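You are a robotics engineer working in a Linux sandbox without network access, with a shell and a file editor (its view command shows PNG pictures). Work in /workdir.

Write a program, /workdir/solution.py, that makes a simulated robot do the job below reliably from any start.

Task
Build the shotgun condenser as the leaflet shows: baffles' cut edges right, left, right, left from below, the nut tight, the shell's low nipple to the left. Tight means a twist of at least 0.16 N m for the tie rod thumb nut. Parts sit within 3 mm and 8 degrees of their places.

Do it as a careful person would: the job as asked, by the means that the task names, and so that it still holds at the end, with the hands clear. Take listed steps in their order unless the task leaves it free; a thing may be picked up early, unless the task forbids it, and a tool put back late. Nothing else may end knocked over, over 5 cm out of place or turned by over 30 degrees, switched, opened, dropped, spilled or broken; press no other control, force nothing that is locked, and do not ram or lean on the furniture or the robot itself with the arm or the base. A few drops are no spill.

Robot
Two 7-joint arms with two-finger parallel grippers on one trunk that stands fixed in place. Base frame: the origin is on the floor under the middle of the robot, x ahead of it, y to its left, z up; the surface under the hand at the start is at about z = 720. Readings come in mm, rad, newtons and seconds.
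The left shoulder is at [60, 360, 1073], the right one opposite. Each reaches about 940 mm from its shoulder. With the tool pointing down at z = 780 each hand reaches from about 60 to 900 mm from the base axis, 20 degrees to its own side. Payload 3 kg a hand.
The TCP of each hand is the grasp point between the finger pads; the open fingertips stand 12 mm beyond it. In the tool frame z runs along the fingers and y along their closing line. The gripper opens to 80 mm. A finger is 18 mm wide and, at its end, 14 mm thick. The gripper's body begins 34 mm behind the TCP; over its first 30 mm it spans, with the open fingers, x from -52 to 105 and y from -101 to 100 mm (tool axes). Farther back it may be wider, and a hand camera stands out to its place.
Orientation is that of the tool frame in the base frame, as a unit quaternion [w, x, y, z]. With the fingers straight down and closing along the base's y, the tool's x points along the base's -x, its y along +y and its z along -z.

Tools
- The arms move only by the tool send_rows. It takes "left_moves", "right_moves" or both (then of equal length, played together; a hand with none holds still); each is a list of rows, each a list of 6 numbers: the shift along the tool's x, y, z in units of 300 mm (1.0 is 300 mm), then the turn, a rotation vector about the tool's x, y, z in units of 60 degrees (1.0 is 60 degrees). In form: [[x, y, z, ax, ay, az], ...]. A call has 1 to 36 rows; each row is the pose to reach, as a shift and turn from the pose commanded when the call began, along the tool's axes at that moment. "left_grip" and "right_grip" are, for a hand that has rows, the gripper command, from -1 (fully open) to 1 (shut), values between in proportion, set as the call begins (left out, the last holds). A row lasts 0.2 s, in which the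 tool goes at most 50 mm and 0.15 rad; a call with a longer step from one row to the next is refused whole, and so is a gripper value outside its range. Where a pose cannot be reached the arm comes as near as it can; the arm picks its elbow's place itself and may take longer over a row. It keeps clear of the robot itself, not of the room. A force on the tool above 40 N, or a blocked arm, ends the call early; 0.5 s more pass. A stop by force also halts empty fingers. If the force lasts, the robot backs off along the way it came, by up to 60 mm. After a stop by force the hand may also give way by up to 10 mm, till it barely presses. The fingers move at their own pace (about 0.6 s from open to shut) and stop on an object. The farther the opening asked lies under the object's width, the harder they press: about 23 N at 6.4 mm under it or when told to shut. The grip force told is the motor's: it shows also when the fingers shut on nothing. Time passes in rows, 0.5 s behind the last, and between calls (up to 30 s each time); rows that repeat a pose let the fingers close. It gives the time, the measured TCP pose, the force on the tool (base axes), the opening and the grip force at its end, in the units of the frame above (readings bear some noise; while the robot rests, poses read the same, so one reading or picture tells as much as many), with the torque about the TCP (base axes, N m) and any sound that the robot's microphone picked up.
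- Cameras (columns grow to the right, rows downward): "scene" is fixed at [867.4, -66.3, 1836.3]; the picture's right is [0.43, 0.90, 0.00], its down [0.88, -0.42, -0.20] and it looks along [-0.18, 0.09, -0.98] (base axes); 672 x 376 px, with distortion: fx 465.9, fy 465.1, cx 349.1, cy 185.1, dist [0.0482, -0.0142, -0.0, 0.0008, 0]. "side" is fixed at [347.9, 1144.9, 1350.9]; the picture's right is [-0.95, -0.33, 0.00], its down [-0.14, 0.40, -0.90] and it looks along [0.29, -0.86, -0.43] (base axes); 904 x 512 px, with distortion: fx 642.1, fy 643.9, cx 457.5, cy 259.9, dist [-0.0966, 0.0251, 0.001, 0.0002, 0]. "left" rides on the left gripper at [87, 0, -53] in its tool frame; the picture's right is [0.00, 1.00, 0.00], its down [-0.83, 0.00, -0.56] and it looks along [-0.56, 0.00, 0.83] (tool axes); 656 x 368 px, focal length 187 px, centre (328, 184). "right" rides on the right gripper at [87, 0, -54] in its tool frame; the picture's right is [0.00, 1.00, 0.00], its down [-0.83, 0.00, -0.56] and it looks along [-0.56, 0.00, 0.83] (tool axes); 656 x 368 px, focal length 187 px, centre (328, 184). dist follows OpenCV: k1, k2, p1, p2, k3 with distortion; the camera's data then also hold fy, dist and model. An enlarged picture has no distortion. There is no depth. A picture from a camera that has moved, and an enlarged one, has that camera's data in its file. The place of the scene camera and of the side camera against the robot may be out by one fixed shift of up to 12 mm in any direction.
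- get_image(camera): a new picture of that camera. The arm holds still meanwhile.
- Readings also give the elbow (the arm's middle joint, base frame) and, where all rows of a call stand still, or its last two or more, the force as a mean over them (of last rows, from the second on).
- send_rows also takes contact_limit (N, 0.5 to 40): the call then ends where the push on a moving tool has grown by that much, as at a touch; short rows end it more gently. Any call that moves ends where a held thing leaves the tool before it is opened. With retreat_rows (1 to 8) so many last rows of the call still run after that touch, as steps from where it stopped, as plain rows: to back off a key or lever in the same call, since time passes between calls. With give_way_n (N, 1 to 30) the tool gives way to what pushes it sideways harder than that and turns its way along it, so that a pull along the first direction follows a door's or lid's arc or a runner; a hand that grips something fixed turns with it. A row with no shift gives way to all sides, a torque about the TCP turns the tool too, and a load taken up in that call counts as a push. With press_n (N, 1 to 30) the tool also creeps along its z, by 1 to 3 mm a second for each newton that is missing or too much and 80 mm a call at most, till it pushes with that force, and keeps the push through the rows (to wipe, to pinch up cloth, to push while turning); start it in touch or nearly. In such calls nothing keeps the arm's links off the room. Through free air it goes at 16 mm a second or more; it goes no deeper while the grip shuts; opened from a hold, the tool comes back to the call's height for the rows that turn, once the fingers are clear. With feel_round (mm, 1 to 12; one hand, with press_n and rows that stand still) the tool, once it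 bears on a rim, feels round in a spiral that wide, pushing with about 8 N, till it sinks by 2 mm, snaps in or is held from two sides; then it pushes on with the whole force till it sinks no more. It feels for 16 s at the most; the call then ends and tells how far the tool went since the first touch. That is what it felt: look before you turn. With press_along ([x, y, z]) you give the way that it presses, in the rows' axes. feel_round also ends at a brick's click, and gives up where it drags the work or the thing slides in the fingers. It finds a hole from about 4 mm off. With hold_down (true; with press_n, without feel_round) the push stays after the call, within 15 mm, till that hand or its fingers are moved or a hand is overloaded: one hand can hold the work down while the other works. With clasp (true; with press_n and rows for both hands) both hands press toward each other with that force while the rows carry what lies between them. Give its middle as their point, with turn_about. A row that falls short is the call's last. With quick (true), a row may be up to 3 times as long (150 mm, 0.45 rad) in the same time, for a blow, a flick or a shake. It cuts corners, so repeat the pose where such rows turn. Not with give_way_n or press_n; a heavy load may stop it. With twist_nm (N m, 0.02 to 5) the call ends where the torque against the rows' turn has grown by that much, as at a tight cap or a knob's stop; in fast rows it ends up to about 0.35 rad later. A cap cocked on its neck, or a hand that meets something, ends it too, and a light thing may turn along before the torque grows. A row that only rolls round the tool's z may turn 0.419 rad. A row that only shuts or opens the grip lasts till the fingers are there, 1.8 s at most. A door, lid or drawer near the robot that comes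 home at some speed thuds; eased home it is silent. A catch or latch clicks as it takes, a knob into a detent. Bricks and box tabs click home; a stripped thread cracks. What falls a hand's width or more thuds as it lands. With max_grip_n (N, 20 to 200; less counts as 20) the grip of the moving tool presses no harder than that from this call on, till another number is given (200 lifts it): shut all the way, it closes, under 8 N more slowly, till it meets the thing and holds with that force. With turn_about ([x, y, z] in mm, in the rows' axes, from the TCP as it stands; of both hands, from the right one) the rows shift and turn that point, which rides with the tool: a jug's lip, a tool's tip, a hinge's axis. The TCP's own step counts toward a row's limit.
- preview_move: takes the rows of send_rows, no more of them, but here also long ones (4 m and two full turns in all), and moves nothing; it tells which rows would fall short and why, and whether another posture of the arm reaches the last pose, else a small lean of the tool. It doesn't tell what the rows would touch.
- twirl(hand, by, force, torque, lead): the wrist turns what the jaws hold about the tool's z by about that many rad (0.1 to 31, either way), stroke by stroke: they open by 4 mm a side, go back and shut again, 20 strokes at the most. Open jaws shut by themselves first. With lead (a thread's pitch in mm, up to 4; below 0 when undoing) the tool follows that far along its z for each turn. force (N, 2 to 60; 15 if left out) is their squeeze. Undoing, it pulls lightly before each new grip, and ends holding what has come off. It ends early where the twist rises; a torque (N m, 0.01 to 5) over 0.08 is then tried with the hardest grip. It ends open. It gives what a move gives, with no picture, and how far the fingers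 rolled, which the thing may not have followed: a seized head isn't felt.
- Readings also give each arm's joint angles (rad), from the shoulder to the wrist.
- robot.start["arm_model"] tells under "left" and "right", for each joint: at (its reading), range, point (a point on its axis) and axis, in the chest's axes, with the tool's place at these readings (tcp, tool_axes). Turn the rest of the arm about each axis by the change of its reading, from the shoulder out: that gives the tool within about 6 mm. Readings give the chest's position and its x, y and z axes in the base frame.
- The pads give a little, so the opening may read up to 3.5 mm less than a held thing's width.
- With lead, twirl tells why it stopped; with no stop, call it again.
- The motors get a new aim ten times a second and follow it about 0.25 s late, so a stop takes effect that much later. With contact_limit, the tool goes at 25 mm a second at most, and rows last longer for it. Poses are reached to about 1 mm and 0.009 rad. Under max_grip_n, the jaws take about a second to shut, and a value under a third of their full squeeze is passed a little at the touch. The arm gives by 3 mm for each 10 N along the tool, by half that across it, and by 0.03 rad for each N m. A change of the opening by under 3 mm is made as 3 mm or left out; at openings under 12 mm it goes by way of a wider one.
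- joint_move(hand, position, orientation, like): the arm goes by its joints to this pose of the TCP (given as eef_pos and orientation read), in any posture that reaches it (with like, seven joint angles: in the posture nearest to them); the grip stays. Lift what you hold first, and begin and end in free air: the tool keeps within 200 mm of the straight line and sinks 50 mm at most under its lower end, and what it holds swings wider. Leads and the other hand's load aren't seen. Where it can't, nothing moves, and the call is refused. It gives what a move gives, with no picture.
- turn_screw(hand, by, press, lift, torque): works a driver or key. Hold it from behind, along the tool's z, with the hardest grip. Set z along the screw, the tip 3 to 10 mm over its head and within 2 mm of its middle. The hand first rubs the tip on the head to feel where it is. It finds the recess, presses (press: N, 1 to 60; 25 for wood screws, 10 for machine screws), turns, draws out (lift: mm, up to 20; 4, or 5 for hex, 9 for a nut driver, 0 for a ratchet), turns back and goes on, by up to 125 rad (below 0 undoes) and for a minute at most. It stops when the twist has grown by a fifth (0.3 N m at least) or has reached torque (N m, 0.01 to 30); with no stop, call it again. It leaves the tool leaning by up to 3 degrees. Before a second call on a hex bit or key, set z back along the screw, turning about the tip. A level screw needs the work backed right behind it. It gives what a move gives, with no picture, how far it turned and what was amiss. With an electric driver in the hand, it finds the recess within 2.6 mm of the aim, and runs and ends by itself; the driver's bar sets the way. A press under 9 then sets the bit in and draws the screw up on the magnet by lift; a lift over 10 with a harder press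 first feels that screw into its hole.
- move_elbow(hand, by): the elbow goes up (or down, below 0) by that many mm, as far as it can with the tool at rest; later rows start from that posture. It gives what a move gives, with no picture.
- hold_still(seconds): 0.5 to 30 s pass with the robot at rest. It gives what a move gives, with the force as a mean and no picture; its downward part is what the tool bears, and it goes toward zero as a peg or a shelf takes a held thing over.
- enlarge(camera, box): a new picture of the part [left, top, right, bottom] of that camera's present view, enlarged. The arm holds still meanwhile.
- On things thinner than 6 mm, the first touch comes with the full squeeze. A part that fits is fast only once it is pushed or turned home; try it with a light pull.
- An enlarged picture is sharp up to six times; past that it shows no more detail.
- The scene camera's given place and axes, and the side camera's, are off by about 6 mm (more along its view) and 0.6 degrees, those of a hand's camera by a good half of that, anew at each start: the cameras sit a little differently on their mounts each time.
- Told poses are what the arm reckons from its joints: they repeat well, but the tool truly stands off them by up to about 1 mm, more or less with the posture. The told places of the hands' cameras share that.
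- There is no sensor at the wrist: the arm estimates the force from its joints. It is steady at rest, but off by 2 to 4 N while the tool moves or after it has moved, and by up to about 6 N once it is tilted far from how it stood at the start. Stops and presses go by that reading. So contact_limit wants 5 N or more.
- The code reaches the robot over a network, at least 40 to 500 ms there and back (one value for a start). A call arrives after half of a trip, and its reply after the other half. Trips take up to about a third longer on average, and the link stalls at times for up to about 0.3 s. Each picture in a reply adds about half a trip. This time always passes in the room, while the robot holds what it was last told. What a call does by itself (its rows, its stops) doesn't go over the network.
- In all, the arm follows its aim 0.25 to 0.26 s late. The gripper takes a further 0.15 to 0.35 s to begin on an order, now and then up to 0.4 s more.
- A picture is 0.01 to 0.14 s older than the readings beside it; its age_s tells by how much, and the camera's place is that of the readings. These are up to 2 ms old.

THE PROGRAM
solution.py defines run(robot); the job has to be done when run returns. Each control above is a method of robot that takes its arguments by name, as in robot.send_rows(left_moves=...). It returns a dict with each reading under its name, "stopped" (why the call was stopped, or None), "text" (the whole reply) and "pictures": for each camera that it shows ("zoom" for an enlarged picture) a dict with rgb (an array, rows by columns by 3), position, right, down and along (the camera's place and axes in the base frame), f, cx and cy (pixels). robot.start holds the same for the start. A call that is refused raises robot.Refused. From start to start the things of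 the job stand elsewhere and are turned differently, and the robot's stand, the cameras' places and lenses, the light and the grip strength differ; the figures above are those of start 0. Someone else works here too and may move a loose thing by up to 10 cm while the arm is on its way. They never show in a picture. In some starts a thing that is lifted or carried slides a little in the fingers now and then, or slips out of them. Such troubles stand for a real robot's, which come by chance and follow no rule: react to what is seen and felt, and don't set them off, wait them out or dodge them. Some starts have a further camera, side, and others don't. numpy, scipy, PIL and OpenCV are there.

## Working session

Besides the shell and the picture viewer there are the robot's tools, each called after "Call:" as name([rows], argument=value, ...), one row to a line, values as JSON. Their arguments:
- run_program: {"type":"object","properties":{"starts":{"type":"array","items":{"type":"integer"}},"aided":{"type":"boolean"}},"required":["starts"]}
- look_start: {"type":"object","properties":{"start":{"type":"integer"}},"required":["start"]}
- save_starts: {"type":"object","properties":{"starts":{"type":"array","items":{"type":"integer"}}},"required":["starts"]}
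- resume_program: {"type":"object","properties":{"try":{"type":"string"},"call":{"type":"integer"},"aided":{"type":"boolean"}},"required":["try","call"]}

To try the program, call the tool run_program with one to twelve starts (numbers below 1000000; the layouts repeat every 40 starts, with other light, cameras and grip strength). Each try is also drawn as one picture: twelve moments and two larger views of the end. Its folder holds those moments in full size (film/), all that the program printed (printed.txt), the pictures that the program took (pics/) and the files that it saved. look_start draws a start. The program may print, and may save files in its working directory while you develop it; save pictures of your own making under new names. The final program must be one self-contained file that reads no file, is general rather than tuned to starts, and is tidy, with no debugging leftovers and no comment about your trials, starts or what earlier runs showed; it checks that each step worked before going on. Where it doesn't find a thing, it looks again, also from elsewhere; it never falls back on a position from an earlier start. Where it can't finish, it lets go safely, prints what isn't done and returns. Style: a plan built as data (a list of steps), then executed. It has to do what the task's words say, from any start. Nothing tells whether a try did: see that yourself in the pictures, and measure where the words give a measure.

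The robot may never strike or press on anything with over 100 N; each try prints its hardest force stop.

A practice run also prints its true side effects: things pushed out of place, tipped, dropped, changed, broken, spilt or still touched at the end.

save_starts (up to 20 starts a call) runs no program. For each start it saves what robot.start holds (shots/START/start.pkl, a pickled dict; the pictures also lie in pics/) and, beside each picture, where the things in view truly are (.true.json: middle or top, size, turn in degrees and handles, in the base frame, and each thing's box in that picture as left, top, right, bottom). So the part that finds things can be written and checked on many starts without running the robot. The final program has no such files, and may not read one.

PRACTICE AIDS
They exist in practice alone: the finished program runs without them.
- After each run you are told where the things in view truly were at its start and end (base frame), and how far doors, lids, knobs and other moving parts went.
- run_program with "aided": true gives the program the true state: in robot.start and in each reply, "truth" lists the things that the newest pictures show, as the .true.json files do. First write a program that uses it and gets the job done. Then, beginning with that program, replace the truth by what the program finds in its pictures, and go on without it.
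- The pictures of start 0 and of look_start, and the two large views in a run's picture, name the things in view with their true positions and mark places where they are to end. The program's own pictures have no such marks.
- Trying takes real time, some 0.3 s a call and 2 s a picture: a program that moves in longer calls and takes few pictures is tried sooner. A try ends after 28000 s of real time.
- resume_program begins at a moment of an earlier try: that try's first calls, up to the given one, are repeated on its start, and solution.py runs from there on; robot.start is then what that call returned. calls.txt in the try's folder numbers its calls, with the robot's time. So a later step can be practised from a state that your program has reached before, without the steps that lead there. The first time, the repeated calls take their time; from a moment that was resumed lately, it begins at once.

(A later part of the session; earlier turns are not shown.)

```bash
cd /workdir && cat src/70_work.py src/80_plan.py src/dev_log.py build.py
```

```text
# ---------------------------------------------------------------- taking parts and putting them on

LOOK_HEIGHT, HOVER, OVERTRAVEL, TOUCH, PUSH = 45.0, 7.0, 2.5, 8.0, 12.0
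SEAT_TOLERANCE = (2.2, 5.0)
COLLAR = Shape.circle(42, 20, 12)[0]
FREE_PLACES = [(-125, y) for y in (-120, 120, 0, -230, 230)] + [(30, -140), (45, 135)]
UPRIGHT_STANDS, LYING_STANDS = ([Stand(shift(*place), lying) for place in FREE_PLACES] for lying in (False, True))


class Work(Bench):
    """The handling of single parts."""

    def choose(self, step, parts):
        """The handiest of the parts and the way to carry it: to its seat, or else to where it can be taken better."""
        for targets in ([step.seat], UPRIGHT_STANDS, LYING_STANDS, []):
            least, best = np.inf, None
            for side, extra in ((step.side, 0), (OTHER_SIDE[step.side], 45)):
                chooser = Chooser(self.hands[side], step.kind, targets, self.room(), self.top)
                for part in parts:
                    if targets is LYING_STANDS and part.tilt < 45:
                        continue
                    others = with_parts(Shape(), [other for other in self.loose if other is not part])
                    bonus = 15 * (others.solids.distance(part.cloud) < 25)
                    way = chooser.carry if targets else chooser.grab
                    cost, carry = way(part, self.room(part).joined(self.snags), least - extra + bonus)
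                    if carry:
                        least, best = cost + extra - bonus, (part, carry)
            if best:
                note_choice(least, *best)  #dev
                return best
        self.snags = Shape()
        raise Mishap(f"no hold on a {step.kind.name} is to be had")

    def take(self, step):
        """Picks up a part for the step, after a last look at it."""
        on_rod = [part for part in self.known(step.kind) if np.hypot(*part.middle[:2]) < 20]
        part, carry = self.choose(step, on_rod or self.known(step.kind))
        for _ in range(4):
            self.use(carry.hand.side)
            self.travel(raised(carry.pick, LOOK_HEIGHT), carry.opening)
            before = part.pose
            if not on_rod and not self.confirm(part):
                self.forget(part)
                raise Mishap(f"the {step.kind.name} is no longer where it was")
            if np.less(apart(before, part.pose), (2, 3)).all():
                carry.part.pose = part.pose @ inverse(before) @ carry.part.pose
                return self.close_on(part, carry)
            part, carry = self.choose(step, [part])
            way_left = apart(raised(carry.pick, LOOK_HEIGHT), self.hand.pose)
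            if carry.hand is self.hand and np.less(way_left, (25, 10)).all():
                return self.close_on(part, carry)
        raise Mishap(f"the pictures of the {step.kind.name} do not agree")

    def close_on(self, part, carry):
        """Goes down around the part and shuts the fingers; for a thin part, the tips feel for the ground."""
        hand, pick = self.hand, carry.pick
        thin = part.kind is BAFFLE and GROUND.solids.distance(apply(pick, finger_shape(round(carry.opening)).cloud)) < 2
        heights = (LOOK_HEIGHT - 5, 4, 3, 2, 1, 0, -1, -2, -3, -4) if thin else (LOOK_HEIGHT - 5, 4, 0)
        touched = hand.move(*[raised(pick, h) for h in heights], opening=carry.opening, feel=TOUCH)
        if thin and touched: note("floor", (hand.pose - pick)[2, 3], hand.reply[hand.side + "_force"])  #dev
        if touched and (hand.pose - pick)[2, 3] > (1.8 if thin else 3):
            self.snags = self.snags.joined(snag_shape(carry.opening), hand.pose)
            raise Mishap("the fingers met something on their way down")
        hand.grip(0)
        note("gap", hand.gap, hand.reply[hand.side + "_finger_force"])  #dev
        if hand.gap < 1.5:
            hand.grip(carry.opening)
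            self.forget(part)
            raise Mishap("the fingers closed on nothing")
        if not -3.6 < hand.gap - part.kind.width < 1.5:
            carry.drop = None
        self.loose.remove(part)
        self.carry, self.snags = carry, Shape()

    @property
    def held(self):
        return Part(self.carry.part.kind, self.hand.pose @ inverse(self.carry.hold))

    def observe(self):
        """Sees the held part, and over a seat the base with it; corrects the hold and gives the base's pose."""
        carry, target = self.carry, self.carry.drop.target
        for margin in (5, 40):
            points = around(self.held.cloud, margin)
            view = self.look(np.concatenate([points, COLLAR]) if target.final else points, tiles=3)
            score, seen = in_fingers(view, self.held, self.hand.pose)
            LOG[-1]["extra"].update(held=(seen.kind.name, seen.pose), prior=self.held.pose)  #dev
            if score > 0.42:
                break
        else:
            raise Mishap("the part is not to be seen in the fingers")
        carry.hold = inverse(seen.pose) @ self.hand.pose
        if not target.final:
            return np.eye(4)
        base = self.base_pose(view, seen)
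        if target.over_tubes and seen.pose[2, 3] > TUBE_TOP_Z + 5:
            view.blockers = seen.kind.shape.solids.at(seen.pose) + self.hand.fingers
            score, angle = bundle_twist(view, base)
            note("twist", score, angle)  #dev
            if score > 0.35:
                carry.twist = angle if abs(angle) > 2.5 else 0.0
        return base

    def base_pose(self, view, part):
        """Where the base stands against the hand in this posture."""
        blockers = view.blockers
        view.blockers = with_parts(Shape(), self.loose + self.built + [part]).solids + self.hand.fingers
        pose = refine([view], BASE, np.eye(4), (0.7, 0.7, 0.5, 0.07, 0.07, 0.15), shift(z=PLUG_Z), 2.0)
        note("base", quality([view], BASE, pose), (apply(pose, 140 * Z) - 140 * Z), rotation_of(pose))  #dev
        LOG[-1]["extra"]["assembly"] = pose  #dev
        view.blockers = blockers
        return pose

    def replan(self, seat):
        """Chooses anew how to let go, for the hold as it now is."""
        carry = self.carry
        for targets in ([seat], UPRIGHT_STANDS, LYING_STANDS):
            carry.drop = Chooser(self.hand, carry.part.kind, targets, self.room(), self.top).drop(carry.hold)[1]
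            if carry.drop:
                note("replan", tool_angles(carry.drop.tool), show(carry.drop.pose), carry.drop.target.final)  #dev
                return self.travel(self.overhead(carry.drop.tool))
        raise Mishap("the part cannot be put down well as it is held")

    def align(self, seat):
        """Brings the held part squarely over its place; gives the tool's pose for letting go."""
        carry = self.carry
        self.travel(self.overhead(carry.drop.pose @ carry.hold))
        for _ in range(10):
            base, drop, held = self.observe(), carry.drop, self.held
            play = drop.target.play
            if np.greater(apart(drop.hold, carry.hold), (3 * play, 4 + play)).any():
                self.replan(seat)
                continue
            goal = base @ turn(Z, carry.twist * drop.target.over_tubes) @ drop.pose
            hover = raised(goal, drop.run + HOVER)
            offset = (held.pose - hover)[:3, 3]
            note("miss", offset, rotation_of(held.pose @ inverse(hover)))  #dev
            if np.hypot(*offset[:2]) < 1.5 * play and -3 < offset[2] < 10 and apart(held.pose, hover)[1] < 1.5 * play:
                return goal @ carry.hold
            self.hand.move(raised(hover @ carry.hold, max(offset[2], 6)), hover @ carry.hold, step=30)
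        raise Mishap("the part does not keep still over its place")

    def lower(self, seat):
        """Lowers the held part onto its place, and sees that it has got there."""
        hand, carry, release = self.hand, self.carry, self.align(seat)
        drop = carry.drop
        depth = OVERTRAVEL * drop.on_touch
        heights = [*np.arange(drop.run + HOVER - 2, -depth, -2.0), -depth]
        hand.move(*[raised(release, h) for h in heights], step=5, feel=PUSH)
        note("lowered", hand.pose[2, 3] - release[2, 3], hand.reply[hand.side + "_force"])  #dev
        if drop.on_touch and drop.target.final and (hand.pose - release)[2, 3] > 2.5:
            hand.feel_in()
        if carry.twist and drop.target.over_tubes and (hand.pose - release)[2, 3] < 2.5:
            hand.move(*[turn(Z, -carry.twist * share) @ hand.pose for share in (0.25, 0.5, 0.75, 1)])
        pose = inverse(self.observe()) @ self.held.pose
        offset, play = (pose - drop.pose)[:3, 3], drop.target.play
        note("before release", offset, rotation_of(pose @ inverse(drop.pose)))  #dev
        if np.hypot(*offset[:2]) > 2.5 * play or offset[2] > 3 * play or angle_between(pose[:3, 2], drop.pose[:3, 2]) > 7:
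            raise Mishap("the part has not gone on")

    def let_go(self):
        """Opens the fingers and rises."""
        hand, drop, kind = self.hand, self.carry.drop, self.carry.part.kind
        hand.grip(kind.width + RELEASE_GAP)
        self.carry = None
        if drop.target.final:
            self.released = Part(kind, drop.rest)
        else:
            self.loose.append(Part(kind, drop.rest))
        self.rise()

    def rise(self):
        self.hand.move(*[raised(self.hand.pose, h) for h in (3, 8, 16, 25)])

    def seen_on_rod(self, part, highest):
        """Where between its seat and the given height the part is seen, as (quality, pose)."""
        shape, way = part.kind.shape, highest - part.pose[2, 3]
        view = self.look(np.concatenate([around(part.cloud, 5), around(part.cloud + way * Z, 5), COLLAR]), part, tiles=3)
        base = self.base_pose(view, part)
        poses = [base @ raised(part.pose, h) for h in np.arange(-3, way + 3)]
        best = search([view], shape, poses, np.zeros((1, 3)), 0.6, most_points=999)[0][1]
        spread = (0.4, 0.4, 1.5, 1.5, 1.5, 3)
        fits = [refine([view], shape, pose, spread, reach=1.5) for pose in (base @ part.pose, best)]
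        scores = [quality([view], shape, fit) for fit in fits]
        note("seat", *[f"{s:.2f}{show(inverse(base @ part.pose) @ f)}" for s, f in zip(scores, fits)])  #dev
        k = int(scores[1] > scores[0] + 0.15)
        LOG[-1]["extra"].update(held=(part.kind.name, fits[k]), prior=base @ part.pose)  #dev
        return scores[k], inverse(base) @ fits[k]

    def inspect(self, part, highest):
        """The best sight of a part that should be on its seat, from more sides if need be, as (quality, pose)."""
        above = self.overhead(shift(z=ROD_TIP_Z) @ tool_turn(90 * round(tool_angles(self.hand.pose)[0] / 90), 8))
        others = [turn(Z, swing) @ above for swing in (90, -90, 180, 0)]
        sights = [self.seen_on_rod(part, highest)]
        for pose in [pose for pose in others if self.hand.reaches(pose)][:2]:
            if sights[-1][0] > 0.45 and np.less(apart(sights[-1][1], part.pose), SEAT_TOLERANCE).all():
                return sights[-1]
            self.travel(pose)
            sights.append(self.seen_on_rod(part, highest))
        return max(sights, key=lambda sight: sight[0])

    def check_seat(self, seat):
        """Tells whether the part that was let go has come to its seat; if not, it is loose again."""
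        part = self.released
        score, pose = self.inspect(part, max(seat.releases))
        self.released = None
        stuck = (pose - part.pose)[2, 3] > SEAT_TOLERANCE[0]
        if score < 0.3:
            self.lost_at[part.kind] = part.middle
            raise Mishap(f"the {part.kind.name} is not on its seat")
        if stuck and score > 0.45 and pose[2, 3] + part.kind.grips[0] > ROD_TIP_Z - 36:
            self.loose.append(Part(part.kind, pose))
            raise Mishap(f"the {part.kind.name} has stuck above its seat")
        if stuck: note("SEAT DOUBT")  #dev
        self.built.append(part)
        return True

    def set_aside(self):
        """Puts the held part down by feel on a free place of the mat, however it hangs in the fingers."""
        hand, room, held = self.hand, self.room(), self.held
        self.hand.move(*self.ascent())
        outline = hand_shape(round(hand.gap + 12)).joined(held.kind.shape, inverse(self.carry.hold))

        def down_at(place, swing):
            tool = shift(*place) @ turn(Z, swing) @ shift(*-held.middle) @ hand.pose
            return resting(outline, tool)

        def merit(tool):
            reached = hand.reaches(tool) and hand.reaches(self.overhead(tool))
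            return 100 * reached + min(room.clearance(outline, raised(tool, 12)), 11) - turning(hand, tool) / 10

        tool = max([down_at(place, swing) for place in FREE_PLACES for swing in range(0, 360, 45)], key=merit)
        self.travel(raised(tool, 60))
        hand.move(raised(tool, 12), *[raised(tool, h) for h in range(10, -20, -2)], feel=TOUCH)
        self.lost_at[held.kind] = self.held.middle
        hand.grip(hand.gap + 12)
        self.carry = None
        self.rise()

    def recover(self):
        """Takes the hand up out of trouble, and notes a part that has got away."""
        hand, carry = self.hand, self.carry
        if carry:
            hand.grip(0)
            carry.mishaps += 1
            if hand.gap < 1.5:
                if carry.drop and carry.drop.target.final and np.hypot(*self.held.middle[:2]) < 25:
                    self.released = Part(carry.part.kind, carry.drop.rest)
                else:
                    self.lost_at[carry.part.kind] = self.held.middle
                self.carry = None
            elif carry.mishaps > 2 or abs(hand.gap - carry.part.kind.width) > 4:
                carry.drop = None
        hand.move(*self.ascent())
# ---------------------------------------------------------------- the plan

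ATTEMPTS = 12
CONE_OVERLAP = 15.8
THREAD_PITCH, THREAD_RUN, NUT_TORQUE = 0.8, 5.5, 0.25


@dataclass(eq=False)
class Step:
    name: str
    action: str
    side: str
    kind: Kind = None
    seat: Seat = None


def build_plan():
    """The leaflet's steps, in its order."""
    plan = [Step("look over the right side", "survey", "right"), Step("look over the left side", "survey", "left")]
    for k, hole in enumerate(HOLES, 1):
        seat = Seat(shift(*hole, SEAT_Z), PLUG_Z, (SEAT_Z, SEAT_Z + 3, SEAT_Z + 6), steepest=90)
        plan.append(Step(f"tube {k}", "fit", "left", TUBE, seat))
    height = PLUG_Z
    for k, cut in enumerate(("right", "left", "right", "left", None), 1):
        releases = (ROD_TIP_Z - 11, ROD_TIP_Z - 8, ROD_TIP_Z - 6)
        seat = Seat(shift(z=height), ROD_TIP_Z, releases, yaws=(0, 90, 180, 270))
        plan.append(Step(f"spacer {k}", "fit", "left", SPACER, seat))
        height += SPACER_HEIGHT
        if cut:
            pose = shift(z=height) @ turn(Z, 0 if cut == "left" else 180)
            seat = Seat(pose, ROD_TIP_Z, (TUBE_TOP_Z - 14, TUBE_TOP_Z - 9), over_tubes=True)
            plan.append(Step(f"baffle {k}, cut edge {cut}", "fit", "left", BAFFLE, seat))
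            height += BAFFLE_THICKNESS
    plan.append(Step("tube sheet", "fit", "right", SHEET, Seat(shift(z=height), ROD_TIP_Z, (height,), over_tubes=True)))
    height += SHEET_THICKNESS
    start = height + THREAD_RUN
    plan.append(Step("thumb nut on the rod", "fit", "right", NUT, Seat(shift(z=start - 0.3), ROD_TIP_Z, (start,))))
    plan.append(Step("thumb nut tight", "tighten", "right", seat=Seat(shift(z=height), ROD_TIP_Z, (start,))))
    seat = Seat(shift(z=SEAT_Z), ROD_TIP_Z - 9, (SEAT_Z,), steepest=28)
    plan.append(Step("shell, low nipple left", "fit", "right", SHELL, seat))
    height = SEAT_Z + SHELL_LENGTH - CONE_OVERLAP
    plan.append(Step("cone", "fit", "right", CONE, Seat(shift(z=height), ROD_TIP_Z, (height,), steepest=28)))
    return plan


class Job(Work):
    """Carries out a plan. Each action tells whether its step is done."""

    def __init__(self, robot, plan):
        super().__init__(robot)
        self.to_do = list(plan)
        self.troubled = False

    def needed(self, kind):
        return sum(step.kind is kind for step in self.to_do)

    def survey(self, step):
        self.use(step.side)
        kinds = {later.kind for later in self.to_do if later.kind and later.side == step.side}
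        for vantage in VANTAGES:
            for kind in sorted(kinds, key=lambda kind: (-len(kind.homes), -kind.height)):
                if len(self.known(kind)) < self.needed(kind):
                    self.scan(kind, self.needed(kind), AREAS[step.side], vantage)
        return True

    def fit(self, step):
        if not self.carry and not self.released:
            if step.kind in self.lost_at or not self.known(step.kind):
                self.find(step.kind, self.needed(step.kind), step.side)
            self.take(step)
            inject(self, step)  #dev
        if self.carry and self.carry.drop:
            self.lower(step.seat)
            self.let_go()
        elif self.carry:
            self.set_aside()
        return self.released is not None and self.check_seat(step.seat)

    def over_nut(self, side):
        """Takes a hand over the nut, as upright as its reach allows; gives the tool's turn."""
        for lean, hand in itertools.product(range(7), (self.hands[side], self.hands[OTHER_SIDE[side]])):
            attitude = tool_turn(hand.heading(np.zeros(3)), lean)
            above = self.overhead(shift(z=ROD_TIP_Z) @ attitude)
            if hand.reaches(above):
                self.use(hand.side)
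                self.travel(above, NUT.width + 12)
                return attitude
        raise Mishap("the nut is out of reach")

    def tighten(self, step):
        """Runs the nut down its thread, tries its twist and sees that it bears on the tube sheet."""
        nut = self.built[-1]
        attitude, hand = self.over_nut(step.side), self.hand
        nut.pose = step.seat.pose
        view = self.look(np.concatenate([around(nut.cloud, 12), COLLAR]), nut, tiles=3)
        tool = self.base_pose(view, nut) @ raised(nut.pose, NUT.grips[0]) @ attitude @ shift(z=-7.5)
        if hand.move(raised(tool, 22), raised(tool, 4), tool, feel=TOUCH):
            raise Mishap("the fingers met something on their way down")
        for _ in range(3):
            bears = hand.twirl(NUT_TORQUE, THREAD_PITCH)
            hand.move(tool, opening=NUT.width + 12)
            if bears:
                break
        hand.grip(0)
        tight = hand.roll(60, NUT_TORQUE)
        nut_test(self, nut, tool)  #dev
        hand.grip(NUT.width + 12)
        self.rise()
        score, pose = self.inspect(nut, max(step.seat.releases))
        if score < 0.3 or (pose - nut.pose)[2, 3] > 1.2 or not tight:
            raise Mishap("the nut is not tight on the tube sheet")
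        return True

    def withdraw(self, step):
        """Puts down whatever is still held and takes the hand away."""
        if self.carry:
            self.set_aside()
        self.park()
        return True

    def perform(self, step):
        """Tries a step till it is done, or too often."""
        for _ in range(ATTEMPTS):
            try:
                if self.troubled:
                    self.recover()
                    self.troubled = False
                if getattr(self, step.action)(step):
                    return True
            except (Mishap, self.robot.Refused) as mishap:
                print(f"{step.name}: {mishap}")
                note("MISHAP", mishap)  #dev
                self.troubled = True
        return False


def run(robot):
    robot = Spy(robot)  #dev
    job = Job(robot, build_plan())
    prepare(job)  #dev
    while job.to_do:
        note("STEP", job.to_do[0].name); TAG[0] = job.to_do[0].name; save_state(job)  #dev
        if not job.perform(job.to_do[0]):
            break
        job.to_do.pop(0)
    job.perform(Step("hands clear", "withdraw", job.hand.side))
    print("Not done: " + ", ".join(step.name for step in job.to_do) if job.to_do else "Done.")
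import pickle, time
np.set_printoptions(precision=2, suppress=True, linewidth=170)
LOG = []; NOTES = open("notes.txt", "w"); TAG = [""]; CLOCK = [0.0]; CALLS = [0]
def note(*a):
    print("%6.1f c%d p%d" % (CLOCK[0], CALLS[0], len(LOG) - 1), *[round(float(x), 2) if isinstance(x, (float, np.floating)) else '[' + ' '.join('%.2f' % y for y in x) + ']' if isinstance(x, np.ndarray) else x for x in a], file=NOTES, flush=True)
def show(p): return '[' + ' '.join('%.1f' % x for x in np.r_[p[:3, 3], rotation_of(p)]) + ']'
_look = Hand.look
def _logged(self, points, blockers, *a, **k):
    v = _look(self, points, blockers, *a, **k)
    LOG.append(dict(tag=TAG[0], side=self.side, station=self.station, mount=self.mount, pose=self.pose, gap=self.gap, blockers=v.blockers.members, extra={}, count=len(self.tiles)))
    if len(self.tiles) > 1 and apart(told_pose(self.tiles[0]), told_pose(self.tiles[-1]))[0] > 0.45: note('TILES', self.tiles[0]['cy'] - self.tiles[1]['cy'], apart(told_pose(self.tiles[0]), told_pose(self.tiles[-1])))
    pickle.dump(LOG, open("log.pkl", "wb"))
    return v
Hand.look = _logged
class Spy:
    def __init__(s, r): s.r = r; s.start = r.start; s.Refused = r.Refused
    def __getattr__(s, n):
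        f = getattr(s.r, n)
        def g(**k):
            r = f(**k); CALLS[0] += 1; CLOCK[0] = r.get("clock") or CLOCK[0]
            if "sound" in r.get("text", ""): note("SOUND", [l for l in r["text"].splitlines() if "sound" in l])
            if r.get("stopped"): note("STOP", n, r["stopped"][:70])
            return r
        return g

STATES = {}
T0 = time.time()
def save_state(job):
    note("wall", time.time() - T0, "cpu", time.process_time())
    STATES[CALLS[0]] = dict(step=job.to_do[0].name, side=job.hand and job.hand.side, loose=[(p.kind.name, p.pose) for p in job.loose], built=[(p.kind.name, p.pose) for p in job.built],
        hands={k: dict(station=h.station, mount=h.mount, calibrated=h.calibrated, camera_in_tool=h.camera_in_tool) for k, h in job.hands.items()})
    pickle.dump(STATES, open("states.pkl", "wb")); pickle.dump(LOG, open("log.pkl", "wb"))

def told(r): return [l for l in r["text"].splitlines() if not l.startswith(("left", "right", "chest", "clock", "stops so far"))]
def note_choice(cost, part, c):
    d = c.drop
    note("choose", cost, c.hand.side, show(part.pose), "pick", tool_angles(c.pick).round(), "hold", c.hold[:3, 3].round(1), round(tool_angles(c.hold)[1]), "open", c.opening,
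         *(("drop", tool_angles(d.tool).round(), d.pose[:3, 3].round(1), "seat" if d.target.final else "lying" if d.target.lying else "upright", round(angle_between(d.pose[:3, 2], Z))) if d else ("GRAB",)))
import random
RNG = random.Random(1); DEV = dict(inject=False, nut=False, strip=False)
def prepare(job):
    key = [round(x) for x in job.robot.start["left_eef_pos"] + job.robot.start["right_eef_pos"]] if isinstance(job.robot.start["left_eef_pos"], list) else [round(x) for x in np.r_[job.robot.start["left_eef_pos"], job.robot.start["right_eef_pos"]]]
    for name in DEV: DEV[name] = any(np.abs(np.subtract(k, key)).max() <= 1 for k in KEYS.get(name, []))
    RNG.seed(sum(key) + KEYS.get("seed", 0)); note("DEV", DEV)
DROPPED = set()
def inject(job, step):
    if not DEV["inject"] or step.name in DROPPED or RNG.random() > (0.22 if step.kind in (TUBE, SPACER, BAFFLE) else 0.4): return
    DROPPED.add(step.name); hand = job.hand
    h, a, r = RNG.uniform(60, 180), RNG.uniform(0, 360), RNG.uniform(0, 30)
    start = hand.pose; end = shift(*apply(turn(Z, a), (r, 0, h))) @ start
    hand.move(*[raised(start, k) for k in (2, 5, 10, 18, 30, 55)], job.within_reach(end))
    note("INJECT", step.name, h, job.held.middle)
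    hand.grip(min(80, hand.gap + 4))
    raise Mishap("injected drop")
def nut_test(job, nut, tool):
    if not DEV["nut"]: return
    hand = job.hand; DEV["nut"] = False
    def snap(tag):
        hand.grip(NUT.width + 12); hand.move(tool); job.look(around(nut.cloud, 3), nut); note("NUTPIC", tag)
    snap("start")
    for torque, angle in ((0.16, 20), (0.35, 40), (0.6, 40), (2.0, 40)):
        hand.grip(0); note("Mz0", hand.reply[hand.side + "_moment"]); hand.roll(angle, torque)
        hand.follow(job.robot.hold_still(seconds=0.6)); note("Mz", hand.reply[hand.side + "_moment"]); snap(torque)
    if DEV["strip"]:
        hand.follow(job.robot.twirl(hand=hand.side, by=6, force=60, torque=3, lead=0.8)); note("STRIP", told(hand.reply)); snap("strip")
        hand.grip(0); hand.roll(40, 0.25)
import sys,glob,re,pickle
parts=sorted(glob.glob('src/[0-9]*.py'))
text='\n'.join(open(p).read().rstrip('\n')+'\n\n' for p in parts).rstrip('\n')+'\n'
if sys.argv[1:]==['final']:
    text=''.join(l for l in text.splitlines(True) if not l.rstrip().endswith('#dev'))
else:
    keys={}
    for a in sys.argv[1:]:
        if a.startswith('seed='): keys['seed']=int(a[5:])
        elif '=' in a:
            n,v=a.split('='); keys[n]=[]
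            for s in v.split(','):
                st=pickle.load(open(f'shots/{s}/start.pkl','rb')); keys[n].append([round(float(x)) for x in list(st['left_eef_pos'])+list(st['right_eef_pos'])])
    text+=f'\nKEYS = {keys!r}\n'
    for n in ['dev_log']+[a for a in sys.argv[1:] if '=' not in a]: text+='\n'+open(f'src/{n}.py').read()
open('solution.py','w').write(text); compile(text,'solution.py','exec'); print(len(text.splitlines()),'lines')
```

View /workdir/start0/pics/000_scene.png

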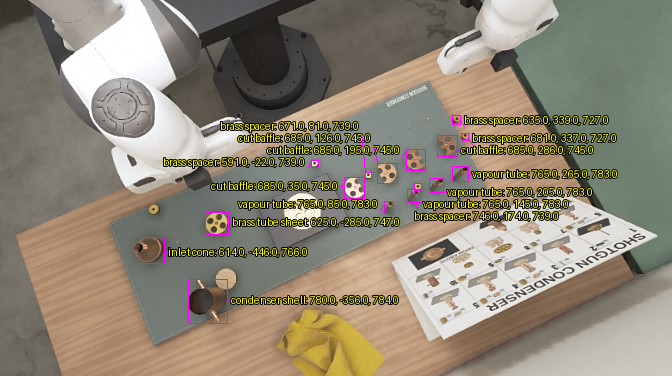

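```bash
cd /workdir && cat dev.py ov.py nn.sh ed.py t15.py t4.py; ls runs | tail -30; ls runs/013_start4; ls shots/3 shots/3/pics; python3 -c "
import json;d=json.load(open('shots/3/pics/000_scene.true.json'));print(json.dumps(d)[:3000])"
```

```text
import glob,json,pickle,time,sys
import numpy as np, cv2
from montage import montage
exec(''.join(open(p).read()+'\n' for p in sorted(glob.glob('src/[0-9]*.py'))))
np.set_printoptions(precision=2,suppress=True,linewidth=170)
def show(p): return np.r_[p[:3, 3], rotation_of(p)].round(1)
def note(*a): pass
class Run:
    def __init__(s,d):
        s.d=d if d.startswith('runs') else sorted(glob.glob(f'runs/*_start{d}'))[-1]
        s.log=pickle.load(open(s.d+'/log.pkl','rb')); s.files=sorted(glob.glob(s.d+'/pics/*_zoom.png'),key=lambda f:int(f.split('/')[-1].split('_')[0]))
    def span(s,k):
        a=sum(l.get('count',1) for l in s.log[:k]); return s.files[a:a+s.log[k].get('count',1)]
    def pic(s,k):
        F=s.span(k); p=json.load(open(F[-1][:-3]+'json')); p['cy']=json.load(open(F[0][:-3]+'json'))['cy']; p['rgb']=s.img(k)[:,:,::-1].copy(); return p
    def view(s,k):
        l=s.log[k]; return View(s.pic(k),l['station'],l['mount'],Solids(l['blockers']))
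    def img(s,k): return pieced([cv2.imread(f) for f in s.span(k)]).clip(0,255).astype(np.uint8)
def overlay(im,v,shape,pose,col=(255,0,0),k=1):
    for p in v.outline(shape,pose)[1]:
        if abs(p).max()<4000: cv2.circle(im,(int((p[0]+.5)*k*8-4),int((p[1]+.5)*k*8-4)),7,col,-1,cv2.LINE_AA,3)
    return im
from dev import *
KINDS={k.name:k for k in (TUBE,SPACER,BAFFLE,SHEET,NUT,SHELL,CONE)}
def sheet(r,ks,cols=2,k=1.25,crop=None,draw=True):
    ims=[]
    for i in ks:
        v=r.view(i); im=cv2.resize(r.img(i),None,fx=k,fy=k,interpolation=cv2.INTER_CUBIC if k>1 else cv2.INTER_AREA); e=r.log[i]['extra']
        if draw and 'prior' in e: overlay(im,v,KINDS[e['held'][0]].shape,e['prior'],(0,255,0),k)
        if draw and 'held' in e: overlay(im,v,KINDS[e['held'][0]].shape,e['held'][1],(0,0,255),k)
        if draw and 'assembly' in e:
            v.blockers=None; overlay(im,v,BASE,e['assembly'],(255,0,0),k)
        if crop: im=im[:,int(crop[0]*k):int(crop[1]*k)]
        ims.append(im)
    montage(ims,cols,'v/a.png',labels=[f"{i} {r.log[i]['tag']}" for i in ks])
if __name__=='__main__':
    a=sys.argv; sheet(Run(a[1]),eval(a[2]),int(a[3]) if len(a)>3 else 2,float(a[4]) if len(a)>4 else 1.25,eval(a[5]) if len(a)>5 else None, len(a)<7)
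#!/bin/bash
# nn.sh run from to
grep -v -e TILES -e ' base ' -e ' wall ' -e ' fits ' runs/$1/notes.txt | awk -v a="$2" -v b="$3" 'index($0,"STEP " a){p=1} b!="" && index($0,"STEP " b){p=0} p' | cut -c1-${4:-190}
def sub(path, old, new, count=1):
    path='src/'+path if not path.startswith('src/') else path
    t=open(path).read()
    assert old in t, (path, old)
    open(path,'w').write(t.replace(old,new,count))
def between(path, a, b, new):
    path='src/'+path if not path.startswith('src/') else path
    t=open(path).read()
    i=t.index(a); j=t.index(b,i) if b else len(t)
    open(path,'w').write(t[:i]+new+t[j:])
from dev import *
import re
def confirms(d,kind):
    for l in open(d+'/notes.txt'):
        m=re.match(r'\s*\S+ c\d+ p(\d+) confirm (.*) ([\d.-]+) \[.*-> \[(.*)\]',l)
        if m and m[2]==kind: yield int(m[1]),float(m[3]),twist(np.array(m[4].split(),float))
def marked(r,k,shape,pose,scale=1.2):
    v=r.view(k); im=cv2.resize(r.img(k),None,fx=scale,fy=scale); pts,px,n=v.outline(shape,pose)
    sc=int(np.clip(round(0.25*v.pixels_per_mm(pts.mean(0))),1,16)); f=v.edge_field(sc)
    c=np.clip((px[:,0]+.5)/sc+1,0,f.shape[1]-1).astype(int); rr=np.clip((px[:,1]+.5)/sc+1,0,f.shape[0]-1).astype(int)
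    a=(f[rr,c]*(n[:,0]-1j*n[:,1])**2).real
    for p,x in zip(px,a): cv2.circle(im,(int(p[0]*scale),int(p[1]*scale)),2,(0,255,0) if x>.5 else (255,0,0),-1)
    return im
if __name__=='__main__':
    ims=[];lab=[]
    for s,k in ((0,138),(10,169),(10,154),(5,128)):
        r=Run(f'runs/013_start{s}'); _,sc,pose=[c for c in confirms(r.d,'shell') if c[0]==k][0]
        ims.append(marked(r,k,SHELL.plain,pose)); lab.append(f'{s} {k} {sc}')
    montage(ims,2,'v/a.png',labels=lab)
from dev import *
import dev
class R: pass
rob=R(); rob.start=pickle.load(open('shots/1/start.pkl','rb'))
dev.note=lambda *a:None; dev.note_choice=lambda *a:None
def job(B,upto):
    J=Job(rob,build_plan())
    for h in J.hands.values(): h.set_station(shift(*B,732))
    for s in J.to_do:
        if s.name.startswith(upto): return J,s
        if s.kind: J.built.append(Part(s.kind,s.seat.pose))
def lying(kind,x,y,yaw,z=-12,tilt=90,spin=0):
    p=turn(Z,yaw)@turn(Y,tilt)@turn(Z,spin)@shift(*-kind.middle); return Part(kind,shift(x,y,z)@resting(kind.shape,p))
def test(B,name,part,others=()):
    J,s=job(B,name); out=[f"{B} {name} {part.middle.round().tolist()} tilt {part.tilt:.0f} yaw {bearing(part.pose[:2,2]):.0f}"]
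    for k in range(5):
        J.loose=[part,*others]; t=time.time()
        try: p,c=J.choose(s,[part])
        except Mishap as m: out.append('   '+str(m)); break
        d=c.drop
        out.append(f"   {c.hand.side} pick {tool_angles(c.pick).round()} hold {tool_angles(c.hold)[1]:.0f} {c.hold[:3,3].round()} open {c.opening:.0f} "+(f"drop {tool_angles(d.tool).round()} at {d.pose[:3,3].round()} tilt {angle_between(d.pose[:3,2],Z):.0f} {'seat' if d.target.final else 'stand'}" if d else 'GRAB')+f" {time.time()-t:.1f}s")
        if not d or d.target.final: break
        part=Part(part.kind,d.rest)
    return '\n'.join(out)
def go(cases):
    from multiprocessing import Pool
    for l in Pool(2).imap(_t,cases): print(l,flush=True)
def _t(c): return test(c[0],c[1],lying(globals()[c[2]],*c[3]))
if __name__=='__main__':
    C=[]
    for B,x,y,yaw in(((635,-45),238,-224,2),((685,-95),232,-225,18),((585,-95),231,-302,-5),((785,5),235,-250,0)): C.append((B,'shell','SHELL',(x,y,yaw)))
    for B,x,y in(((635,-45),25,436),((635,-45),-71,429.6),((735,55),75,429.6),((735,-95),-6,441),((735,-45),-90,439)): C.append((B,'spacer 5','SPACER',(x,y,90)))
    for B in((635,-45),(785,5)):
        for yaw in(0,90): C.append((B,'tube 2','TUBE',(-130,200,yaw,0)))
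    C+=[((735,-95),'cone','CONE',(163,-308,0,-12,16)),((735,-95),'cone','CONE',(0,-358,0,0,109)),((635,-45),'cone','CONE',(0,-358,140,0,109)),
        ((635,-45),'baffle 2','BAFFLE',(-50,120,30,0,0)),((635,-45),'baffle 2','BAFFLE',(22,135,180,0,22)),((635,-45),'tube sheet','SHEET',(-110,-130,30,0,0)),
        ((635,-45),'thumb nut','NUT',(-100,-130,30,0,90)),((635,-45),'thumb nut','NUT',(-100,-130,30,0,180)),((735,-95),'tube 1','TUBE',(80,360,0,0,0))]
    go(C)
009_start4
010_start2
010_start3
011_start0
011_start2
011_start3
012_start0
012_start1
012_start10
012_start16
012_start17
012_start19
012_start21
012_start23
012_start4
012_start5
012_start6
012_start7
013_start0
013_start1
013_start10
013_start16
013_start2
013_start23
013_start3
013_start4
013_start5
013_start6
013_start7
013_start8
calls.txt
film
film.png
log.pkl
notes.txt
pics
printed.txt
solution.py
states.pkl
shots/3:
pics
start.pkl

shots/3/pics:
000_left.json
000_left.png
000_left.true.json
000_right.json
000_right.png
000_right.true.json
000_scene.json
000_scene.png
000_scene.true.json
000_side.json
000_side.png
000_side.true.json
{"time_s": 0.0, "things": [{"name": "vapour tube", "centre": [715.0, 265.0, 783.0], "size": [13.0, 13.0, 103.0], "yaw": -90.0, "tilt": 0, "foot_top_z": [732.0, 835.0], "box": [218, 129, 234, 155]}, {"name": "vapour tube", "centre": [715.0, 205.0, 783.0], "size": [13.0, 13.0, 103.0], "yaw": -90.0, "tilt": 0, "foot_top_z": [732.0, 835.0], "box": [244, 137, 257, 161]}, {"name": "vapour tube", "centre": [715.0, 145.0, 783.0], "size": [13.0, 13.0, 103.0], "yaw": -90.0, "tilt": 0, "foot_top_z": [732.0, 835.0], "box": [271, 144, 282, 168]}, {"name": "vapour tube", "centre": [715.0, 85.0, 783.0], "size": [13.0, 13.0, 103.0], "yaw": -90.0, "tilt": 0, "foot_top_z": [732.0, 835.0], "box":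 [297, 152, 306, 175]}, {"name": "brass spacer", "centre": [493.0, 120.0, 739.0], "size": [16.0, 16.0, 15.0], "yaw": 149.0, "tilt": 0, "foot_top_z": [732.0, 747.0], "box": [251, 253, 258, 261]}, {"name": "cut baffle", "centre": [635.0, 286.0, 745.0], "size": [38.0, 50.0, 2.0], "yaw": -90.0, "tilt": 0, "foot_top_z": [744.0, 746.0], "box": [199, 168, 220, 188]}, {"name": "brass spacer", "centre": [493.0, 304.0, 739.0], "size": [16.0, 16.0, 15.0], "yaw": 154.0, "tilt": 0, "foot_top_z": [732.0, 747.0], "box": [171, 229, 180, 238]}, {"name": "cut baffle", "centre": [635.0, 194.0, 745.0], "size": [38.0, 50.0, 2.0], "yaw": 90.0, "tilt": 0, "foot_top_z": [744.0, 746.0], "box": [234, 178, 254, 198]}, {"name": "brass spacer", "centre": [511.0, 160.0, 739.0], "size": [16.0, 16.0, 15.0], "yaw": 29.0, "tilt": 0, "foot_top_z": [732.0, 747.0], "box": [236, 240, 244, 248]}, {"name": "cut baffle", "centre": [635.0, 126.0, 745.0], "size": [38.0, 50.0, 2.0], "yaw": -90.0, "tilt": 0, "foot_top_z": [744.0, 746.0], "box": [266, 187, 285, 208]}, {"name": "brass spacer", "centre": [537.0, 13.0, 739.0], "size": [16.0, 16.0, 15.0], "yaw": 29.0, "tilt": 0, "foot_top_z": [732.0, 747.0], "box": [304, 248, 311, 256]}, {"name": "cut baffle", "centre": [635.0, 34.0, 745.0], "size": [38.0, 50.0, 2.0], "yaw": 90.0, "tilt": 0, "foot_top_z": [744.0, 746.0], "box": [302, 197, 321, 218]}, {"name": "brass spacer", "centre": [555.0, 67.0, 739.0], "size": [16.0, 16.0, 15.0], "yaw": -90.0, "tilt": 0, "foot_top_z": [732.0, 747.0], "box": [284, 233, 291, 241]}, {"name": "brass tube sheet", "centre": [575.0, -285.0, 747.0], "size": [50.0, 50.0, 6.0], "yaw": -90.0, "tilt": 0, "foot_top_z": [744.0, 750.0]}, {"name": "condenser shell", "centre": [700.0, -315.0, 784.0], "size": [104.0, 54.0, 104.0], "yaw": -90.0, "tilt":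 0, "foot_top_z": [732.0, 835.0], "box": [450, 202, 504, 238]}, {"name": "inlet cone", "centre": [794.0, -431.0, 754.0], "size": [59.0, 59.0, 68.0], "yaw": -171.0, "tilt": 0, "foot_top_z": [720.0, 788.0], "box": [515, 190, 544, 217]}]}
```

```bash
cd /workdir && for d in runs/012_start* runs/013_start{0,1,4,5,10,16,23}; do echo "== $d"; awk '/STEP/{s=$0; sub(/.*STEP /,"",s)} /MISHAP/{m=$0; print "   ", s, "|", m}' $d/notes.txt | cut -c1-150 | head -14; done; tail -12 runs/013_start4/calls.txt; cat runs/013_start4/printed.txt | tail
```

```text
== runs/012_start0
    thumb nut |  437.6 c372 p114 MISHAP stopped in row 9 (right hand): the held thing left the tool; the commanded pose is now the measured one
    thumb nut |  446.2 c380 p118 MISHAP the thumb nut is no longer where it was
    thumb nut |  454.9 c387 p122 MISHAP the thumb nut is no longer where it was
    thumb nut |  463.3 c394 p126 MISHAP the thumb nut is no longer where it was
    thumb nut |  471.7 c401 p130 MISHAP the thumb nut is no longer where it was
== runs/012_start1
    tube 2 |  147.3 c115 p57 MISHAP the part is not to be seen in the fingers
    tube 2 |  161.0 c132 p61 MISHAP the part is not to be seen in the fingers
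    baffle 2, cut edge left |  347.7 c286 p98 MISHAP the part is not to be seen in the fingers
    baffle 3, cut edge right |  401.8 c328 p108 MISHAP stopped in row 1 (left hand): the force on the tool passed its limit at 40 N (the readings are 
    baffle 3, cut edge right |  405.5 c331 p109 MISHAP the baffle is no longer where it was
    baffle 4, cut edge left |  497.5 c397 p127 MISHAP stopped in row 6 (left hand): the held thing left the tool; the commanded pose is now the measur
    baffle 4, cut edge left |  541.2 c424 p137 MISHAP the part is not to be seen in the fingers
    shell |  911.9 c576 p166 MISHAP the part does not keep still over its place
== runs/012_start10
    baffle 4, cut edge left |  423.5 c313 p100 MISHAP the part has not gone on
    baffle 4, cut edge left |  438.3 c327 p103 MISHAP the part has not gone on
    baffle 4, cut edge left |  453.0 c341 p106 MISHAP the part has not gone on
    cone |  865.2 c517 p139 MISHAP the part has not gone on
== runs/012_start16
== runs/012_start17
    tube 2 |  127.4 c98 p49 MISHAP the part has not gone on
    tube 2 |  139.4 c115 p53 MISHAP the part is not to be seen in the fingers
    spacer 1 |  211.6 c185 p70 MISHAP the spacer is no longer where it was
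    spacer 2 |  274.9 c239 p85 MISHAP the fingers met something on their way down
    spacer 2 |  282.2 c243 p86 MISHAP the fingers met something on their way down
    spacer 2 |  290.0 c247 p87 MISHAP the fingers met something on their way down
    spacer 2 |  297.5 c251 p88 MISHAP the fingers met something on their way down
    spacer 2 |  304.9 c255 p89 MISHAP the fingers met something on their way down
== runs/012_start19
== runs/012_start21
    spacer 2 |  267.8 c190 p73 MISHAP the fingers met something on their way down
    baffle 2, cut edge left |  319.2 c232 p83 MISHAP the part has not gone on
    baffle 2, cut edge left |  333.9 c248 p87 MISHAP the part is not to be seen in the fingers
    baffle 2, cut edge left |  348.2 c264 p91 MISHAP the part is not to be seen in the fingers
    baffle 2, cut edge left |  362.4 c280 p95 MISHAP the part is not to be seen in the fingers
    baffle 2, cut edge left |  377.0 c296 p99 MISHAP the part is not to be seen in the fingers
== runs/012_start23
    tube 1 |   81.0 c63 p40 MISHAP stopped in row 8 (left hand): the held thing left the tool; the commanded pose is now the measured one
    baffle 4, cut edge left |  416.4 c306 p98 MISHAP the part has not gone on
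    baffle 4, cut edge left |  428.8 c320 p101 MISHAP the part has not gone on
    baffle 4, cut edge left |  441.3 c334 p104 MISHAP the part has not gone on
    baffle 4, cut edge left |  453.6 c348 p107 MISHAP the part has not gone on
    baffle 4, cut edge left |  466.4 c364 p111 MISHAP the part is not to be seen in the fingers
== runs/012_start4
    tube 2 |  129.4 c103 p51 MISHAP the part is not to be seen in the fingers
    baffle 3, cut edge right |  344.0 c292 p96 MISHAP the part has not gone on
    baffle 4, cut edge left |  390.7 c333 p106 MISHAP the fingers met something on their way down
    baffle 4, cut edge left |  413.8 c356 p112 MISHAP the part is not to be seen in the fingers
    baffle 4, cut edge left |  425.6 c372 p116 MISHAP the part is not to be seen in the fingers
    baffle 4, cut edge left |  437.3 c388 p120 MISHAP the part is not to be seen in the fingers
    baffle 4, cut edge left |  449.4 c404 p124 MISHAP the part is not to be seen in the fingers
== runs/012_start5
    baffle 2, cut edge left |  290.4 c227 p80 MISHAP the part is not to be seen in the fingers
    baffle 2, cut edge left |  303.7 c243 p84 MISHAP the part is not to be seen in the fingers
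    baffle 2, cut edge left |  317.4 c259 p88 MISHAP the part is not to be seen in the fingers
    baffle 2, cut edge left |  331.0 c275 p92 MISHAP the part is not to be seen in the fingers
    baffle 2, cut edge left |  344.5 c291 p96 MISHAP the part is not to be seen in the fingers
== runs/012_start6
    tube 3 |  144.7 c112 p54 MISHAP stopped in row 6 (left hand): the held thing left the tool; the commanded pose is now the measured one
    baffle 1, cut edge right |  237.5 c187 p74 MISHAP the part is not to be seen in the fingers
    baffle 1, cut edge right |  245.2 c199 p77 MISHAP the part is not to be seen in the fingers
    baffle 1, cut edge right |  249.4 c207 p79 MISHAP the part is not to be seen in the fingers
    baffle 1, cut edge right |  253.7 c215 p81 MISHAP the part is not to be seen in the fingers
    baffle 1, cut edge right |  257.9 c223 p83 MISHAP the part is not to be seen in the fingers
== runs/012_start7
    spacer 1 |  218.1 c158 p63 MISHAP the part has not gone on
    baffle 1, cut edge right |  251.9 c191 p71 MISHAP the part cannot be set down as it is held
    baffle 1, cut edge right |  261.7 c207 p75 MISHAP the part is not to be seen in the fingers
    baffle 1, cut edge right |  266.6 c215 p77 MISHAP the part is not to be seen in the fingers
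    baffle 1, cut edge right |  271.3 c223 p79 MISHAP the part is not to be seen in the fingers
    baffle 1, cut edge right |  276.1 c231 p81 MISHAP the part is not to be seen in the fingers
== runs/013_start0
    spacer 5 |  386.3 c303 p97 MISHAP stopped in row 13 (left hand): the held thing left the tool; the commanded pose is now the measured one
    spacer 5 |  424.0 c321 p107 MISHAP stopped in row 4 (left hand): the held thing left the tool; the commanded pose is now the measured one
    thumb nut tight |  762.3 c432 p131 MISHAP the nut is not tight on the tube sheet
    thumb nut tight |  810.3 c447 p133 MISHAP the nut is not tight on the tube sheet
    thumb nut tight | 1034.0 c466 p135 MISHAP the nut is not tight on the tube sheet
    shell, low nipple left | 1090.6 c483 p138 MISHAP the shell is no longer where it was
== runs/013_start1
    spacer 3 |  333.1 c227 p82 MISHAP stopped in row 13 (left hand): the held thing left the tool; the commanded pose is now the measured one
    spacer 4 |  432.3 c299 p109 MISHAP the part has not gone on
    shell, low nipple left |  831.6 c460 p142 MISHAP stopped in row 17 (right hand): the held thing left the tool; the commanded pose is now the measu
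== runs/013_start4
    tube 1 |   93.0 c63 p40 MISHAP stopped in row 9 (left hand): the held thing left the tool; the commanded pose is now the measured one
    baffle 2, cut edge left |  326.2 c240 p83 MISHAP the part has not gone on
    baffle 2, cut edge left |  347.3 c261 p88 MISHAP the part has not gone on
    baffle 2, cut edge left |  366.2 c280 p93 MISHAP the part has not gone on
    baffle 4, cut edge left |  554.2 c390 p124 MISHAP the baffle is no longer where it was
    baffle 4, cut edge left |  582.0 c401 p129 MISHAP stopped in row 9 (left hand): the held thing left the tool; the commanded pose is now the measur
    spacer 5 |  680.6 c451 p143 MISHAP the part has not gone on
    spacer 5 |  690.1 c465 p146 MISHAP the part has not gone on
    spacer 5 |  704.0 c487 p151 MISHAP the part has not gone on
    cone | 1138.3 c667 p189 MISHAP stopped in row 14 (right hand): the held thing left the tool; the commanded pose is now the measured one
== runs/013_start5
    spacer 5 |  432.3 c314 p100 MISHAP the part has not gone on
    shell, low nipple left |  753.8 c420 p121 MISHAP the shell is no longer where it was
    shell, low nipple left |  799.6 c441 p128 MISHAP the shell is no longer where it was
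    shell, low nipple left |  852.3 c460 p137 MISHAP the arm fell short
    shell, low nipple left |  859.8 c467 p138 MISHAP the arm fell short
    shell, low nipple left |  867.1 c474 p139 MISHAP the arm fell short
== runs/013_start10
    thumb nut on the rod |  520.6 c363 p111 MISHAP stopped in row 7 (right hand): the held thing left the tool; the commanded pose is now the measured
    shell, low nipple left |  838.2 c446 p128 MISHAP stopped in row 11 (right hand): the held thing left the tool; the commanded pose is now the measu
    shell, low nipple left |  880.0 c461 p134 MISHAP stopped in row 8 (right hand): the held thing left the tool; the commanded pose is now the measur
    shell, low nipple left |  925.0 c476 p140 MISHAP stopped in row 19 (right hand): the held thing left the tool; the commanded pose is now the measu
    shell, low nipple left |  988.3 c497 p154 MISHAP the shell is no longer where it was
    shell, low nipple left | 1069.3 c529 p166 MISHAP stopped in row 10 (right hand): the held thing left the tool; the commanded pose is now the measu
== runs/013_start16
    tube 1 |  102.8 c63 p40 MISHAP stopped in row 6 (left hand): the held thing left the tool; the commanded pose is now the measured one
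    tube 1 |  128.0 c72 p42 MISHAP the arm fell short
    tube 1 |  130.5 c75 p42 MISHAP the arm fell short
    tube 1 |  133.1 c78 p42 MISHAP the arm fell short
    spacer 3 |  402.1 c249 p83 MISHAP the spacer is no longer where it was
    spacer 4 |  473.9 c297 p96 MISHAP stopped in row 9 (left hand): the held thing left the tool; the commanded pose is now the measured one
    cone |  901.8 c473 p135 MISHAP stopped in row 12 (right hand): the held thing left the tool; the commanded pose is now the measured one
    cone |  921.7 c483 p140 MISHAP no hold on a cone is to be had
    cone |  937.5 c484 p140 MISHAP no hold on a cone is to be had
    cone |  938.6 c485 p140 MISHAP no hold on a cone is to be had
    cone |  939.7 c486 p140 MISHAP no hold on a cone is to be had
    cone |  940.7 c487 p140 MISHAP no hold on a cone is to be had
    cone |  941.8 c488 p140 MISHAP no hold on a cone is to be had
    cone |  942.9 c489 p140 MISHAP no hold on a cone is to be had
== runs/013_start23
    spacer 2 |  255.8 c185 p69 MISHAP stopped in row 10 (left hand): the held thing left the tool; the commanded pose is now the measured one
    spacer 5 |  437.8 c310 p100 MISHAP stopped in row 7 (left hand): the held thing left the tool; the commanded pose is now the measured one
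    spacer 5 |  476.9 c334 p109 MISHAP the part has not gone on
701 1194.6 s enlarge
702 1194.8 s enlarge
703 1200.3 s send_rows
704 1200.4 s enlarge
705 1200.6 s enlarge
706 1200.7 s enlarge
707 1203.4 s send_rows
708 1204.8 s send_rows
709 1204.9 s enlarge
710 1205.1 s enlarge
711 1205.2 s enlarge
712 1209.3 s send_rows
baffle 2, cut edge left: the part has not gone on
baffle 2, cut edge left: the part has not gone on
baffle 2, cut edge left: the part has not gone on
baffle 4, cut edge left: the baffle is no longer where it was
baffle 4, cut edge left: stopped in row 9 (left hand): the held thing left the tool; the commanded pose is now the measured one
spacer 5: the part has not gone on
spacer 5: the part has not gone on
spacer 5: the part has not gone on
cone: stopped in row 14 (right hand): the held thing left the tool; the commanded pose is now the measured one
Done.
```

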